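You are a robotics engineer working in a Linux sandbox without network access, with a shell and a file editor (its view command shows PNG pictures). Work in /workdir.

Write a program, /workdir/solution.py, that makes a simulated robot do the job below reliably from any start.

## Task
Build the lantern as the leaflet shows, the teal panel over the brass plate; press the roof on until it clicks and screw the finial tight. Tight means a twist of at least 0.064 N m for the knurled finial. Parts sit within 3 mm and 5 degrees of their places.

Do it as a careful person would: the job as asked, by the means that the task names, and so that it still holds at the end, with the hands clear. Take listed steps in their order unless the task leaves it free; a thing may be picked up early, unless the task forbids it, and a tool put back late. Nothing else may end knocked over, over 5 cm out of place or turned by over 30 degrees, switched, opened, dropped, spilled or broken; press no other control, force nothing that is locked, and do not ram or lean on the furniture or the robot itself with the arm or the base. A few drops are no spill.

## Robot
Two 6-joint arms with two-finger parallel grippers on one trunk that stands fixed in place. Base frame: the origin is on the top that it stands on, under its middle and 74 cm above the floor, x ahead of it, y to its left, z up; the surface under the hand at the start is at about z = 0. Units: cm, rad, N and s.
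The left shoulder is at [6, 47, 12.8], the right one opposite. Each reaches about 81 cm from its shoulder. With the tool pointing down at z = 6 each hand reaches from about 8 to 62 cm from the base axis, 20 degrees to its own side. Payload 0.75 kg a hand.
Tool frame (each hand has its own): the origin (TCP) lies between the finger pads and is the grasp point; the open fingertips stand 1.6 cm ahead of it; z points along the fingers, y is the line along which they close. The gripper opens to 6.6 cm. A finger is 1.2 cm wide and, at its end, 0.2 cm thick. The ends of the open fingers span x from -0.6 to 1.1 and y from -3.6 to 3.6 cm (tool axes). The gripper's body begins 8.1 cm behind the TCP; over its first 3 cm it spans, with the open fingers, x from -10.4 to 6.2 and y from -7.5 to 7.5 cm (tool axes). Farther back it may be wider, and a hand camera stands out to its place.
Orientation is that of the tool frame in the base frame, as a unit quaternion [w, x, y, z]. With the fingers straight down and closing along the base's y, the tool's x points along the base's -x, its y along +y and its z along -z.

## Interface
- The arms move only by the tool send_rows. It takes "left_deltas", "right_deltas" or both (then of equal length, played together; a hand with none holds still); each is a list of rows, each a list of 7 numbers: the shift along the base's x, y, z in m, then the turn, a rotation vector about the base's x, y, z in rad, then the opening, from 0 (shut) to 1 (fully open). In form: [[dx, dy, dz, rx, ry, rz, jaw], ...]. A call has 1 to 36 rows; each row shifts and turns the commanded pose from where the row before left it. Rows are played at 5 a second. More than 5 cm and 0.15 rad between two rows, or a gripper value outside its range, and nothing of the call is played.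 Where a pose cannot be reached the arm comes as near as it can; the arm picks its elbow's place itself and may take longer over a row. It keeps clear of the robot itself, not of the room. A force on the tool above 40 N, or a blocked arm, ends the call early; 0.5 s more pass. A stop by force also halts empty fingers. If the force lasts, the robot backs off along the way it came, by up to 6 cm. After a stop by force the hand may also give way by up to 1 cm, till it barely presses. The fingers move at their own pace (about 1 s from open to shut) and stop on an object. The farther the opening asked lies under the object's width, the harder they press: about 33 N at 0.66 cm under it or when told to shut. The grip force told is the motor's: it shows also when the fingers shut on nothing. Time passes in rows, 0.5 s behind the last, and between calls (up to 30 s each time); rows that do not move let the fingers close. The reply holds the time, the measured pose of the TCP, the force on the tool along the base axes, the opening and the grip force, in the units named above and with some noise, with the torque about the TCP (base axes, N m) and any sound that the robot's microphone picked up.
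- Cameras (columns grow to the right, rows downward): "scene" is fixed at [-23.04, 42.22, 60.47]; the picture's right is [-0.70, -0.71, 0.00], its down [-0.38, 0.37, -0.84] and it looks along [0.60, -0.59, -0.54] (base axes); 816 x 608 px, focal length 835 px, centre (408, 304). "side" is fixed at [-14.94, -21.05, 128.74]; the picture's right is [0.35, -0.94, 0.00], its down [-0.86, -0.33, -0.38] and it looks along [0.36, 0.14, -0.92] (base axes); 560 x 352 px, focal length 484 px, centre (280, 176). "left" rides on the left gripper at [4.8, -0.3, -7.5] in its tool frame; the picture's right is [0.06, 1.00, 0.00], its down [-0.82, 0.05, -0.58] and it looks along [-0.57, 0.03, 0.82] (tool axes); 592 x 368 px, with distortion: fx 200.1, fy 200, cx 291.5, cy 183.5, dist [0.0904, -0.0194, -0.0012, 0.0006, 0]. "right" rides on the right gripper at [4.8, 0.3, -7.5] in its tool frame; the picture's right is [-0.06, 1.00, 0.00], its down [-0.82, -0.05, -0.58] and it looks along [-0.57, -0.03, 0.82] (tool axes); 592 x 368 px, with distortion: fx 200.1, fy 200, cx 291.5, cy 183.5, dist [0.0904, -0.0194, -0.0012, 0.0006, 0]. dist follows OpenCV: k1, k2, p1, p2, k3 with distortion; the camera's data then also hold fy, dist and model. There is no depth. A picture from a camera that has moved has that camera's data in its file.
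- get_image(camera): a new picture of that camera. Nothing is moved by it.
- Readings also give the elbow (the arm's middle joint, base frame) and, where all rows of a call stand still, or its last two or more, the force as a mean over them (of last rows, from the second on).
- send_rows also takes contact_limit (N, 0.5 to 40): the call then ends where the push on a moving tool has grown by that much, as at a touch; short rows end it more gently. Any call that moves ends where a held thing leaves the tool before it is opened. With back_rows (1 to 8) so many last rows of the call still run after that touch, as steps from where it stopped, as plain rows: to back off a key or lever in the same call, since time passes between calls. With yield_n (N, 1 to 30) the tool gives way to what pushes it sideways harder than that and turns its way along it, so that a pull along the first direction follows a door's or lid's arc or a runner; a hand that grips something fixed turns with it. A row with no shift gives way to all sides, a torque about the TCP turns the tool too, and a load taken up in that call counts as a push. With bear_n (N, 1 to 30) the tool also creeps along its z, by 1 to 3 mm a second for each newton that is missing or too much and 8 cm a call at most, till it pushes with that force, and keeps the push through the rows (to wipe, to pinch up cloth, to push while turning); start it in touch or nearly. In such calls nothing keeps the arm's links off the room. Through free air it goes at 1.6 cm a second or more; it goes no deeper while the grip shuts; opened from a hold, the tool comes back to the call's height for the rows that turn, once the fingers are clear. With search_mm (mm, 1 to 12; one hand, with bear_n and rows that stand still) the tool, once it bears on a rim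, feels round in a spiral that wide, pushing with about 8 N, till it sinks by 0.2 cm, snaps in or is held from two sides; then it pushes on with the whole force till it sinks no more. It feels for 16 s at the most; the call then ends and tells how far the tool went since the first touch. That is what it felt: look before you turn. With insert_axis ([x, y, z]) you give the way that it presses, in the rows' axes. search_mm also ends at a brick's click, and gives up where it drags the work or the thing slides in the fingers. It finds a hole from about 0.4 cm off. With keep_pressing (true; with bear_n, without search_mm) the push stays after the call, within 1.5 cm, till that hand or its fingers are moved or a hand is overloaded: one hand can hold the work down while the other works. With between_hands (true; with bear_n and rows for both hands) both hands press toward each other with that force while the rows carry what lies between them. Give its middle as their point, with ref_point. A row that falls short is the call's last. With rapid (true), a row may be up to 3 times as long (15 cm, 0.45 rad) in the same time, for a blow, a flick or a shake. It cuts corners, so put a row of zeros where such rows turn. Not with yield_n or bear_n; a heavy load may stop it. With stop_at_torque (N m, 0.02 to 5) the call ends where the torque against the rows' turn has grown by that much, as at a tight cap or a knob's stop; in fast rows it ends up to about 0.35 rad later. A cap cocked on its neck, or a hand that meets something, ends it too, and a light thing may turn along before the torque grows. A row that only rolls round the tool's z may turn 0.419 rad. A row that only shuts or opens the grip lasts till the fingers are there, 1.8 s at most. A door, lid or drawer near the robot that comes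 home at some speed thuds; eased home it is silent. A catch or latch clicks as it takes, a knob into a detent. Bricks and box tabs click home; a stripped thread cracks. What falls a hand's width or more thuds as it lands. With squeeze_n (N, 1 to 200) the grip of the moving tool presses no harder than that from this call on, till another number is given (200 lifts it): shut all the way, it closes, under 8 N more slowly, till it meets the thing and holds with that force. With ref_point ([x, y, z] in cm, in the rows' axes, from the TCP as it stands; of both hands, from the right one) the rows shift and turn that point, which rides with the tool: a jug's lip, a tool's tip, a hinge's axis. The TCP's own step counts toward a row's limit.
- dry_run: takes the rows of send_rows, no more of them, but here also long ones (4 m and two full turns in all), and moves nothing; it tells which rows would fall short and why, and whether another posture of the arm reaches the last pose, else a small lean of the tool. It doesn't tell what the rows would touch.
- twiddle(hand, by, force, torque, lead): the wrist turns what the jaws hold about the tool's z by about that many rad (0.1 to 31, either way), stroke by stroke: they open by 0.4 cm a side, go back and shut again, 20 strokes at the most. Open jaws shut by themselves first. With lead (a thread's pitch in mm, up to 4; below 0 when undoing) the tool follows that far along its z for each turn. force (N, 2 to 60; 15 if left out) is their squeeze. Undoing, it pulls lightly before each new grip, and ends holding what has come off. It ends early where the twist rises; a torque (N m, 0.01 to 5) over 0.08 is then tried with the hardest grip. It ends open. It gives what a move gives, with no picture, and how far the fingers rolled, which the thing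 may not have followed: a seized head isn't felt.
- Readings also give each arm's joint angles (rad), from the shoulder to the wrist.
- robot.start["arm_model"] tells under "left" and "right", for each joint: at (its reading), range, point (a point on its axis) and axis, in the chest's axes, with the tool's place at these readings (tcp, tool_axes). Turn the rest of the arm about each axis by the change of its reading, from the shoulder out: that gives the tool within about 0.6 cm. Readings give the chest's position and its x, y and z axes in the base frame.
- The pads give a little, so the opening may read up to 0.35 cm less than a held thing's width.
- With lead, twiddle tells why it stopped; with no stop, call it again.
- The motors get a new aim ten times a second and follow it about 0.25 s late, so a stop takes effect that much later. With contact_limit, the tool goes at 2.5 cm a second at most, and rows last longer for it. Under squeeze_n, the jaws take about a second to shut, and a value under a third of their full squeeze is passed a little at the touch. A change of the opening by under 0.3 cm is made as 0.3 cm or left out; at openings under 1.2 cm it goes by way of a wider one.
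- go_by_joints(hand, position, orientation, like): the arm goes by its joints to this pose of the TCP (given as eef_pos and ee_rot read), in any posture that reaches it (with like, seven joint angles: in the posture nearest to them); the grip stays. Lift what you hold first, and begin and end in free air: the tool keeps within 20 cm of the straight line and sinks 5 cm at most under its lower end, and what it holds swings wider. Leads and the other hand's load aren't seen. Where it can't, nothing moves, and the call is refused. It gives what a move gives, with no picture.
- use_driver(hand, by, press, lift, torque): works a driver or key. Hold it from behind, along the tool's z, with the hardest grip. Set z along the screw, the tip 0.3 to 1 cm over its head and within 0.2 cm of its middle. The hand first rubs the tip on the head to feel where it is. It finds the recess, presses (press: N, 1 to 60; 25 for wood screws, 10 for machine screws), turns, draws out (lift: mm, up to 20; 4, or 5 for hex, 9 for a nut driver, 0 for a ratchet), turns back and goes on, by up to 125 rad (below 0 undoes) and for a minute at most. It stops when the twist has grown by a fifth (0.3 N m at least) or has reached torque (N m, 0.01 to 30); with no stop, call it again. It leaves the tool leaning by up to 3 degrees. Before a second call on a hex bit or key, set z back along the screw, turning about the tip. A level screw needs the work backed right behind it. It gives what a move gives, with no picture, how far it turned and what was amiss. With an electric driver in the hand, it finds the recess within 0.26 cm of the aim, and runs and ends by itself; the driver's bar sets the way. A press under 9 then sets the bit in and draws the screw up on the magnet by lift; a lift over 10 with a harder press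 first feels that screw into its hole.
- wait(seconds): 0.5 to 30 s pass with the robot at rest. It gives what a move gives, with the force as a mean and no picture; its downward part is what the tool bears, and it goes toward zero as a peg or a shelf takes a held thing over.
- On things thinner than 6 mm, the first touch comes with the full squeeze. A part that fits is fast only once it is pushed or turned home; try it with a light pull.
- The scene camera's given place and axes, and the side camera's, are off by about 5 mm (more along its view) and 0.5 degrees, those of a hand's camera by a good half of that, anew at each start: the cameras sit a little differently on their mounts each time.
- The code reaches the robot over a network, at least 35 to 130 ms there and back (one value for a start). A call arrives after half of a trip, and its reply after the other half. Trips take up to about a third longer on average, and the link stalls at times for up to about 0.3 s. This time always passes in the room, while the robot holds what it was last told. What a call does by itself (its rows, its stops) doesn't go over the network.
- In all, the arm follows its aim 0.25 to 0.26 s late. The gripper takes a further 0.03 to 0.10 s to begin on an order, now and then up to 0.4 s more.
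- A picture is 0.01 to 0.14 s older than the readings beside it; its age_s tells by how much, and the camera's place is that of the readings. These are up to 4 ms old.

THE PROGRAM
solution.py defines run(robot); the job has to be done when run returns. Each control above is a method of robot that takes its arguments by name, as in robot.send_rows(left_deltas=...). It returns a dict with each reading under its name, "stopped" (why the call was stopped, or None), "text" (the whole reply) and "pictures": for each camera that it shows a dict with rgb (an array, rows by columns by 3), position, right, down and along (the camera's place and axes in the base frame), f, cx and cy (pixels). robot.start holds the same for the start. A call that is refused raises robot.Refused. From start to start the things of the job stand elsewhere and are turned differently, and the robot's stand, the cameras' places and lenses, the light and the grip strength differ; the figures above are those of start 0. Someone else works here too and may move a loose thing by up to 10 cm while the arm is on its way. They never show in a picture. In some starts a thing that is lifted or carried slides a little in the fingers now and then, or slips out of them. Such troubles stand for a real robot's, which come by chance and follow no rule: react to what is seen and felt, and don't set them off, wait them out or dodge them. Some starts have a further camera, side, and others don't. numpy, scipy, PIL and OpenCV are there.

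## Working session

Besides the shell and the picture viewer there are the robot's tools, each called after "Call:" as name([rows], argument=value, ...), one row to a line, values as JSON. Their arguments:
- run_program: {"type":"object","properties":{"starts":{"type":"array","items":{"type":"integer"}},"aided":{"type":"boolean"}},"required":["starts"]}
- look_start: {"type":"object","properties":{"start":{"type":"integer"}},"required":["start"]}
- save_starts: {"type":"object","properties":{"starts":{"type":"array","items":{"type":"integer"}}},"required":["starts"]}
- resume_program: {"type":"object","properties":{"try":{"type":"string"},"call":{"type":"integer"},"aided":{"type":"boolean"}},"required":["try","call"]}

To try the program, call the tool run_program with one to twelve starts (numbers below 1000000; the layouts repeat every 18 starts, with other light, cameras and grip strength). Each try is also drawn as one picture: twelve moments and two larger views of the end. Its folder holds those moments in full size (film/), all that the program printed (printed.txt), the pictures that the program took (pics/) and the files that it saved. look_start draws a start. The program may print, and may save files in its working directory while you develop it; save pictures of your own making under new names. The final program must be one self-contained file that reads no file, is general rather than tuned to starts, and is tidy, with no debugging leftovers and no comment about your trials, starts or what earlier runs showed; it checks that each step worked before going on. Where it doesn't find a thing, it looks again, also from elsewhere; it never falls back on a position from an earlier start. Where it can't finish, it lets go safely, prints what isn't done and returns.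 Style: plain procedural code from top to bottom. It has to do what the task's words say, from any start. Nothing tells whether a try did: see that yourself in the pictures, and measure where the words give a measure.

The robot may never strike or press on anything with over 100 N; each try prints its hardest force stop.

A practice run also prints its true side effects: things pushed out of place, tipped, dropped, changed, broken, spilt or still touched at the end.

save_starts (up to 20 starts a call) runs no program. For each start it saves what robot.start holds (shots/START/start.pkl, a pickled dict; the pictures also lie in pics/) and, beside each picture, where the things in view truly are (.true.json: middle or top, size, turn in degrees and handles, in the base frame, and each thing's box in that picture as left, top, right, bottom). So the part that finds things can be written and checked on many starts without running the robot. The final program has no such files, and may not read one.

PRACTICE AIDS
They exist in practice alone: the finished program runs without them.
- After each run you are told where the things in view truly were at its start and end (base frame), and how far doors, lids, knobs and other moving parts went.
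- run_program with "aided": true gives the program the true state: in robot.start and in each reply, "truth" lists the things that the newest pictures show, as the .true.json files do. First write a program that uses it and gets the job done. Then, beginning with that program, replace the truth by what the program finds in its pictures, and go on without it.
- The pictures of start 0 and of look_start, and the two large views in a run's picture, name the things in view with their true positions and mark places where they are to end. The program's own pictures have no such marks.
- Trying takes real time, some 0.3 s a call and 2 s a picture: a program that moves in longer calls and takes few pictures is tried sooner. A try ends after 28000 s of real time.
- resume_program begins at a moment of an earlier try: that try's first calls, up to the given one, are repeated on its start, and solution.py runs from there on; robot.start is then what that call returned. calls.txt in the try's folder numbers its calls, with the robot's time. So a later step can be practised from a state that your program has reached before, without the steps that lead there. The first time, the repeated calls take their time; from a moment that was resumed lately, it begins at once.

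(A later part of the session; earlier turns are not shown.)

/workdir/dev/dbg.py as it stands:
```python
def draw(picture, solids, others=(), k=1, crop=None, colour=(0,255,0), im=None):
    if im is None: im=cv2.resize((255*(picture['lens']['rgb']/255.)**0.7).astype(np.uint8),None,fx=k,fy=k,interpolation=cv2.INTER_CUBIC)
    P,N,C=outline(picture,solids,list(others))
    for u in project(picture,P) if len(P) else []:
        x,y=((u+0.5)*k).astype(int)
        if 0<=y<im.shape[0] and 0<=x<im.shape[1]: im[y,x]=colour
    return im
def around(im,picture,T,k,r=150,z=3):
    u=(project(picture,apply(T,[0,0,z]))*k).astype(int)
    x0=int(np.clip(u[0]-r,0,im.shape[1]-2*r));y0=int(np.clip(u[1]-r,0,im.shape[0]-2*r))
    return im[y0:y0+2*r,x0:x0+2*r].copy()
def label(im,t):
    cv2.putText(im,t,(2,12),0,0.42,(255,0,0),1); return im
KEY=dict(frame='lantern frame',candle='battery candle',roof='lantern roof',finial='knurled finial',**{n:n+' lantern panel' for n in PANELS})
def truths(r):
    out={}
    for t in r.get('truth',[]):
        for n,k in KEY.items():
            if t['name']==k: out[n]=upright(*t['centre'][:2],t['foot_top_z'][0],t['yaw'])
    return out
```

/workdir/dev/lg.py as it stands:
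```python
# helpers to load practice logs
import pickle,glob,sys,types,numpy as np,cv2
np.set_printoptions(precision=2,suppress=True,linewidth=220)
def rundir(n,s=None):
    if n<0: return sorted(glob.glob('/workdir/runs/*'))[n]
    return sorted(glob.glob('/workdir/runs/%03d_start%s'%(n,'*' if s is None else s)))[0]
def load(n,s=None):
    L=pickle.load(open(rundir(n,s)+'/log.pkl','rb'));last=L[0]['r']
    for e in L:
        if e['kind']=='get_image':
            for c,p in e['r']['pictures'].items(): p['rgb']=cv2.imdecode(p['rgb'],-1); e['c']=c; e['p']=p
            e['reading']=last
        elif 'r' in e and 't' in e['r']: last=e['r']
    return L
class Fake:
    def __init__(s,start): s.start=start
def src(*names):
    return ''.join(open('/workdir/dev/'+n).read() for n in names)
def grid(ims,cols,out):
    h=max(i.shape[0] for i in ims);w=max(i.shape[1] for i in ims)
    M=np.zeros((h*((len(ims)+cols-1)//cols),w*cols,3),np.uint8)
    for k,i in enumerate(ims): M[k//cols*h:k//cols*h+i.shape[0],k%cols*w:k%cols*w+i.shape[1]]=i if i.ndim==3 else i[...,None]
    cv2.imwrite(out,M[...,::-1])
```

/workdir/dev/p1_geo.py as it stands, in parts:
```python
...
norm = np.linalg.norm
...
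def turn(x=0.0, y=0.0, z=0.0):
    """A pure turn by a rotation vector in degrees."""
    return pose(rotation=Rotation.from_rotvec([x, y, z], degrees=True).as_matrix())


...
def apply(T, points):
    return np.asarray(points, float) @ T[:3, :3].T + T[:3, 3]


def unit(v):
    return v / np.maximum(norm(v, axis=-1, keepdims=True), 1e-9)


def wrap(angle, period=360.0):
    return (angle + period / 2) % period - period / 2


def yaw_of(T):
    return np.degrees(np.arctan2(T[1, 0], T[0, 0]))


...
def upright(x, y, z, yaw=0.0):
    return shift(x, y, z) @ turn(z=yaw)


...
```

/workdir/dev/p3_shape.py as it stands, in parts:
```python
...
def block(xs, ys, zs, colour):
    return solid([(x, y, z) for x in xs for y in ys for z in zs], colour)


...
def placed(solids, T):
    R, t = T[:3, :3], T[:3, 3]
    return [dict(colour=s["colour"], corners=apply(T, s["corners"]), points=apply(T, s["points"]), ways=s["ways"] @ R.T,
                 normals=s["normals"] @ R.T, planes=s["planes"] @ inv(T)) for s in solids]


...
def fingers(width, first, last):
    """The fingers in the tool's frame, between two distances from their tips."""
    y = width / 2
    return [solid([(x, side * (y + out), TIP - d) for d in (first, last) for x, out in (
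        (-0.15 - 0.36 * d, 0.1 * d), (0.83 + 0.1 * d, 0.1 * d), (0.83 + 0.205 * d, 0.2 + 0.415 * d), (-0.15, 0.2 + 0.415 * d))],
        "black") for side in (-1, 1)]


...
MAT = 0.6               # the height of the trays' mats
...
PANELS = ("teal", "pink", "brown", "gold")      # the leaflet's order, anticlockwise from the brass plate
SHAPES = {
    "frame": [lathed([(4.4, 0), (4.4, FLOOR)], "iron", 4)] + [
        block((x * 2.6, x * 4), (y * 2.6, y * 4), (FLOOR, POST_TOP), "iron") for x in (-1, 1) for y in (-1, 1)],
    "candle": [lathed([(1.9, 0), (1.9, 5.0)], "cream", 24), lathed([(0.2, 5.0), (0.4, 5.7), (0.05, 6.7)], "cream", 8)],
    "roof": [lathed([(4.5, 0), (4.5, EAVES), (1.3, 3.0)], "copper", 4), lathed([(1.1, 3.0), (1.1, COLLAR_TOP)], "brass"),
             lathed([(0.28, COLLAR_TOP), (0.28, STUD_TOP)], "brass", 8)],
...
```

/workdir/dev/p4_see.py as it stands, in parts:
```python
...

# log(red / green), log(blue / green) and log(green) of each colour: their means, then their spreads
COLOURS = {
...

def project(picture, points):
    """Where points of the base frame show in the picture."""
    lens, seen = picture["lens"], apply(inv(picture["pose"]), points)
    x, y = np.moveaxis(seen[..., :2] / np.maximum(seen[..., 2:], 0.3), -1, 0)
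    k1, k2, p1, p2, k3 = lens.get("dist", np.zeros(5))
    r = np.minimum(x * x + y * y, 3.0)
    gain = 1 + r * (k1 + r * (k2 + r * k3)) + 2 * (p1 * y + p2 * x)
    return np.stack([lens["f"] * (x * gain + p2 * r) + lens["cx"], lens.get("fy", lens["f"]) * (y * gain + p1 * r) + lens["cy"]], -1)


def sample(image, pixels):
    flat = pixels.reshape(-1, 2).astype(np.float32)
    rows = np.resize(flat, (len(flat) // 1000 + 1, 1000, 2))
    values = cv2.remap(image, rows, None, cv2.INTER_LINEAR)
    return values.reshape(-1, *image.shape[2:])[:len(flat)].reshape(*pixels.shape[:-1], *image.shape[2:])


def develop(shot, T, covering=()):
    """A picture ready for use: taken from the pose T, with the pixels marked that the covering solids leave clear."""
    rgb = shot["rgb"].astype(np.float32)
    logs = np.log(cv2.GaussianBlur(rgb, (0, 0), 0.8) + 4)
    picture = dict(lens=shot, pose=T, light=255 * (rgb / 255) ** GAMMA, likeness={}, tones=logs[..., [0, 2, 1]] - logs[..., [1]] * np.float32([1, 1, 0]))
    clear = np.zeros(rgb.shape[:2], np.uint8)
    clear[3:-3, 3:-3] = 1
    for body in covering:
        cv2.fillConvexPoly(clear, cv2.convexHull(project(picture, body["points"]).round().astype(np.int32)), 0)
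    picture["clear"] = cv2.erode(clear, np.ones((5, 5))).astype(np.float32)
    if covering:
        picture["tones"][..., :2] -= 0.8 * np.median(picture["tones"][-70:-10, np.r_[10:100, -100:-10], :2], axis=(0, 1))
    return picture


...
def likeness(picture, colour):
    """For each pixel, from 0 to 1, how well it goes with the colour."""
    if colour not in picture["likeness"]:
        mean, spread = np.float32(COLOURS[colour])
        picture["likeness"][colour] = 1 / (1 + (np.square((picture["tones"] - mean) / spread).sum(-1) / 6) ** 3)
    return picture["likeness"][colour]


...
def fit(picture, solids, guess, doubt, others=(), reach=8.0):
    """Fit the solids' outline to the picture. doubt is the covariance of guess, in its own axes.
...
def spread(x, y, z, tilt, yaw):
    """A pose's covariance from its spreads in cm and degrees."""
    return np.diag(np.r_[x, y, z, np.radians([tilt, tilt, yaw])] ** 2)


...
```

View /workdir/tmp/a.png

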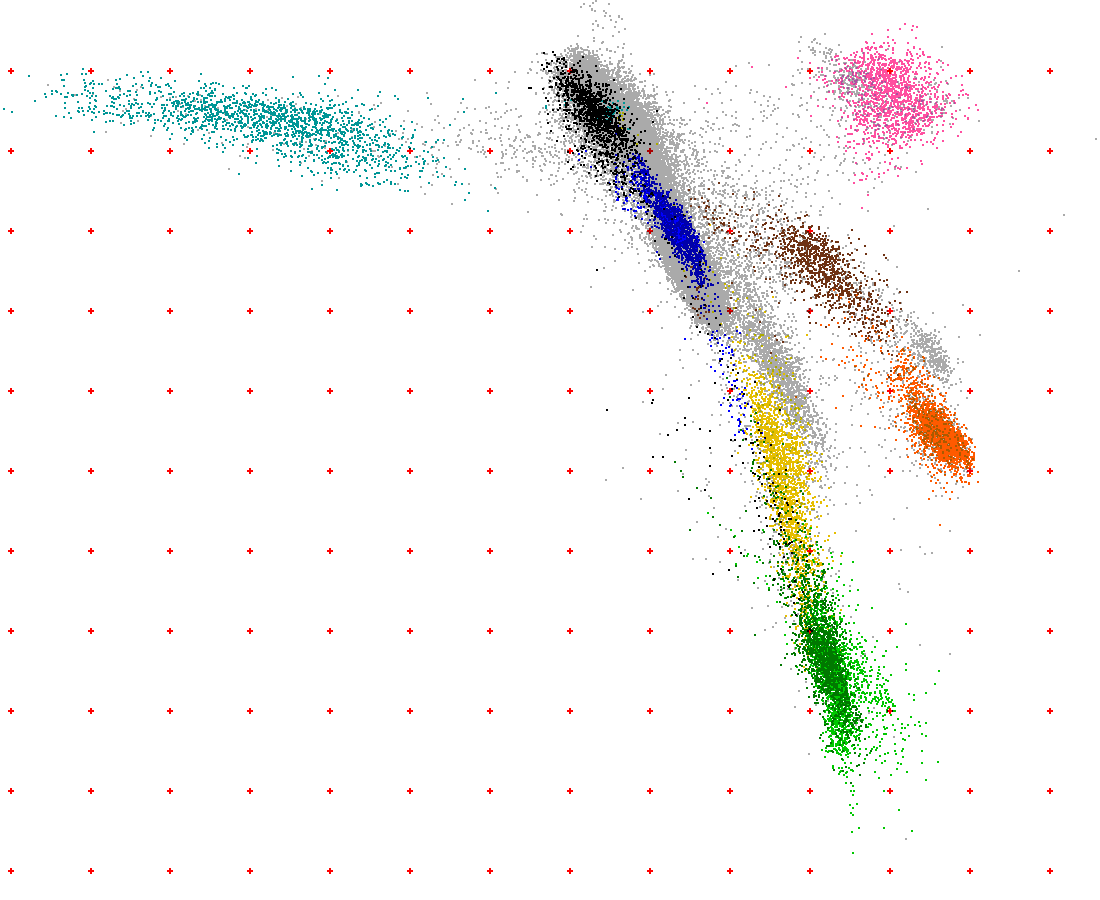

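```bash
cd /workdir; python - <<'EOF'
s=open('dev/p4_see.py').read()
a=s.index('# log(red');b=s.index('def project')
s=s[:a]+'''# Each colour's tone (log of red / green, of blue / green and of green), and its spread in saturation, hue and brightness.
COLOURS = {
    "black": ((0.01, -0.01, 3.4), (0.1, 0.1, 0.5)),
    "iron": ((-0.06, 0.04, 4.0), (0.06, 0.04, 0.45)),
    "cream": ((0.03, -0.1, 5.1), (0.045, 0.025, 0.4)),
    "copper": ((0.34, -0.33, 4.5), (0.07, 0.035, 0.45)),
    "brass": ((0.22, -0.64, 4.6), (0.11, 0.04, 0.5)),
    "teal": ((-0.46, 0.04, 4.5), (0.15, 0.05, 0.45)),
    "pink": ((0.26, 0.06, 4.6), (0.07, 0.045, 0.45)),
    "gold": ((0.16, -0.44, 4.5), (0.1, 0.022, 0.45)),
    "brown": ((0.21, -0.14, 4.1), (0.06, 0.025, 0.45))}


'''+s[b:]
s=s.replace('''        picture["tones"][..., :2] -= 0.8 * np.median(picture["tones"][-70:-10, np.r_[10:100, -100:-10], :2], axis=(0, 1))
''','''        picture["tones"][..., :2] -= 0.8 * np.median(picture["tones"][-70:-10, np.r_[10:100, -100:-10], :2], axis=(0, 1))
    picture["tones"][..., :2] *= np.exp(0.35 * (picture["tones"][..., 2:] - 4.5))
''')
s=s.replace('''        mean, spread = np.float32(COLOURS[colour])
        picture["likeness"][colour] = 1 / (1 + (np.square((picture["tones"] - mean) / spread).sum(-1) / 6) ** 3)
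''','''        tone, spreads = np.float32(COLOURS[colour])
        a, b = unit(tone[:2])
        off = (picture["tones"] - tone) @ np.float32([[a, -b, 0], [b, a, 0], [0, 0, 1]]) / spreads
        picture["likeness"][colour] = 1 / (1 + (np.square(off).sum(-1) / 5) ** 3)
''')
s+='''def search(picture, name, heights, count=4):
    """Upright poses of the part at which the picture has its colour inside the outline and not around it, best first."""
    solids = [s for s in SHAPES[name] if s["colour"] == SHAPES[name][0]["colour"]]
    points = np.vstack([s["points"] for s in solids])
    outward = unit(np.vstack([s["normals"].sum(1) for s in solids]))
    some = np.random.default_rng(0).permutation(len(points))[:80]
    probes = np.stack([points[some] - 0.3 * outward[some], points[some] + 0.7 * outward[some]])
    like = cv2.GaussianBlur(likeness(picture, solids[0]["colour"]) * picture["clear"], (0, 0), 1)
    places = np.array([(x, y, z) for x in np.arange(7, 48, 0.5) for y in np.arange(-52, 52, 0.5) for z in heights])
    places = places[sample(like, project(picture, places[:, None] + probes[0, :12])).mean(1) > 0.15]
    scored = []
    for yaw in range(0, SYMMETRY.get(name, 1), 10):
        pixels = project(picture, places[:, None, None] + apply(turn(z=yaw), probes))
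        clear = sample(picture["clear"], pixels).sum(2)
        means = sample(like, pixels).sum(2) / np.maximum(clear, 45)
        scored += [(score, *place, yaw) for score, place in zip(means[:, 0] - means[:, 1], places) if score > 0.12]
    poses = []
    for _, *place, yaw in sorted(scored, reverse=True)[:2000]:
        if len(poses) < count and all(norm(T[:3, 3] - place) > 1.4 for T in poses):
            poses.append(upright(*place, yaw))
    return poses


'''
open('dev/p4_see.py','w').write(s)
s=open('dev/p3_shape.py').read()
s=s.rstrip()+'''
SYMMETRY = {"frame": 90, "roof": 90, **dict.fromkeys(PANELS, 180)}
RACK = [block((-3.7, 3.7), (-0.85, 0.85), (0, 1.3), "wood")]


'''
open('dev/p3_shape.py','w').write(s)
EOF
cat > tmp/e7.py <<'EOF'
import sys;sys.path.insert(0,'dev')
from lg import *
exec(src('p1_geo.py','p2_arm.py','p3_shape.py','p4_see.py','dbg.py'))
V=pickle.load(open('tmp/V.pkl','rb'))
from collections import defaultdict
import time
ims=defaultdict(list);E=defaultdict(list)
names=sys.argv[1:]
for v in V:
    if v['tool'][2,3]<16.5 and np.random.rand()<0.6: continue
    p=develop(v['shot'],v['pose'],placed(fingers(v['width'],0,9),v['tool']));T=v['truth']
    for n in names:
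        t0=time.time();S=search(p,n,[0 if n=='frame' else MAT]);t1=time.time()
        F=[fit(p,SHAPES[n],g,spread(1,1,.2,1.5 if n in PANELS else .5,10),placed(RACK,g) if n in PANELS else [],reach=6) for g in S]
        near=n in T and norm(T[n][:2,3]-v['tool'][:2,3])<14
        good=[n in T and norm((f['pose']-T[n])[:2,3])<0.8 and abs(wrap(yaw_of(f['pose'])-yaw_of(T[n]),SYMMETRY.get(n,1)))<5 for f in F]
        E[n].append((near,[(f['share'],f['count'],g) for f,g in zip(F,good)],t1-t0,time.time()-t1))
        for f,g in zip(F,good):
            if not g and f['share']>0.7 and f['count']>25: ims[n].append(label(around(draw(p,placed(SHAPES[n],f['pose']),k=2),p,f['pose'],2,100),'%s %d %.2f %d'%(n,v['s'],f['share'],f['count'])))
for n in E:
    print(n,'time',np.mean([e[2:] for e in E[n]],0))
    print('  near true',np.sort([max([s for s,c,g in e[1] if g]+[0]) for e in E[n] if e[0]]))
    print('  false',np.sort([s for e in E[n] for s,c,g in e[1] if not g and c>25])[-20:])
grid([i for n in ims for i in ims[n][:9]],9,'tmp/%s.png'%('a' if 'teal' in names else 'b'))
EOF
(python tmp/e7.py teal pink gold brown > tmp/o1.txt &  python tmp/e7.py frame roof candle finial > tmp/o2.txt; wait); cat tmp/o1.txt tmp/o2.txt; python tmp/mont.py tmp/m0.png 1 1 tmp/a.png tmp/b.png
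```

```text
teal time [0.15 0.05]
  near true [0.   0.76 0.8  0.82 0.86 0.86 0.91 0.92 0.92 0.92 0.95 0.97 0.97 0.97 0.97 0.98 0.98 0.99 0.99 0.99 1.   1.   1.   1.   1.   1.   1.  ]
  false [0.82 0.84 0.85 0.85 0.87 0.88 0.89 0.89 0.9  0.92 0.93 0.94 0.94 0.95 0.95 0.97 0.97 1.   1.   1.  ]
pink time [0.16 0.05]
  near true [0.   0.   0.   0.   0.   0.   0.   0.   0.   0.   0.   0.   0.   0.   0.   0.94 0.94 0.96 0.96 0.96 0.97 0.99 1.   1.   1.  ]
  false [0.73 0.73 0.74 0.74 0.74 0.76 0.76 0.77 0.78 0.78 0.79 0.8  0.81 0.83 0.84 0.84 0.87 0.88 0.93 0.96]
gold time [0.12 0.09]
  near true [0.   0.   0.   0.   0.   0.   0.   0.   0.   0.   0.   0.   0.   0.   0.   0.   0.68 0.78 0.8  0.83 0.86 0.89 0.89 0.89 0.91 0.93 0.95 1.  ]
  false [0.77 0.77 0.77 0.78 0.78 0.78 0.79 0.79 0.8  0.81 0.83 0.83 0.84 0.84 0.85 0.85 0.89 0.9  0.91 1.  ]
brown time [0.08 0.06]
  near true [0.   0.   0.   0.   0.   0.81 0.81 0.82 0.85 0.87 0.87 0.87 0.89 0.89]
  false [0.69 0.69 0.69 0.71 0.73 0.73 0.73 0.75 0.76 0.78 0.78 0.79 0.8  0.8  0.81 0.85 0.89 0.9  0.91 0.93]
frame time [0.87 0.31]
  near true [0.   0.   0.   0.   0.83 0.86 0.87 0.87 0.88 0.88 0.9  0.91 0.91 0.91 0.91 0.91 0.91 0.92 0.93 0.93 0.93 0.94 0.95 0.95 0.95 0.95 0.95 0.95 0.96 0.96 0.96 0.96 0.96 0.97 0.97 0.97 0.97 0.98 0.98 0.98 0.98 0.98 0.98
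 0.98 0.98 0.98 0.98 0.98 0.98 0.98 0.98 0.98 0.99 0.99 0.99 0.99 0.99 0.99 0.99 0.99 0.99 0.99 0.99 0.99 0.99 0.99 1.  ]
  false [0.57 0.58 0.59 0.59 0.59 0.6  0.61 0.61 0.62 0.63 0.63 0.63 0.64 0.65 0.66 0.66 0.67 0.67 0.68 0.7 ]
roof time [0.15 0.16]
  near true [0.71 0.73 0.85 0.92 0.93 0.93 0.93 0.95 0.95 0.95 0.95 0.95 0.96 0.96 0.97 0.97 0.98 0.98 0.98 0.98 0.98 0.98 0.99 0.99 0.99 1.  ]
  false [0.71 0.71 0.73 0.77 0.81 0.83 0.83 0.83 0.83 0.83 0.85 0.85 0.86 0.86 0.86 0.87 0.87 0.87 0.88 0.88]
candle time [0.21 0.12]
  near true [0.   0.   0.   0.   0.   0.   0.76 0.84 0.85 0.86 0.9  0.91 0.92 0.94 0.94 0.94 0.95 0.99 0.99 0.99 0.99 0.99 1.   1.   1.   1.   1.   1.  ]
  false [0.8  0.8  0.83 0.83 0.83 0.84 0.84 0.85 0.85 0.86 0.87 0.93 0.94 0.94 0.94 0.95 0.95 0.98 1.   1.  ]
finial time [0.05 0.1 ]
  near true [0.   0.   0.   0.   0.   0.6  0.62 0.7  0.73 0.81 0.84 0.87 0.9  0.92 0.95 0.96 0.96 0.96 0.96 0.98 0.98 0.98 1.   1.   1.   1.  ]
  false [0.91 0.91 0.91 0.92 0.92 0.93 0.93 0.93 0.93 0.94 0.94 1.   1.   1.   1.   1.   1.   1.   1.   1.  ]
```

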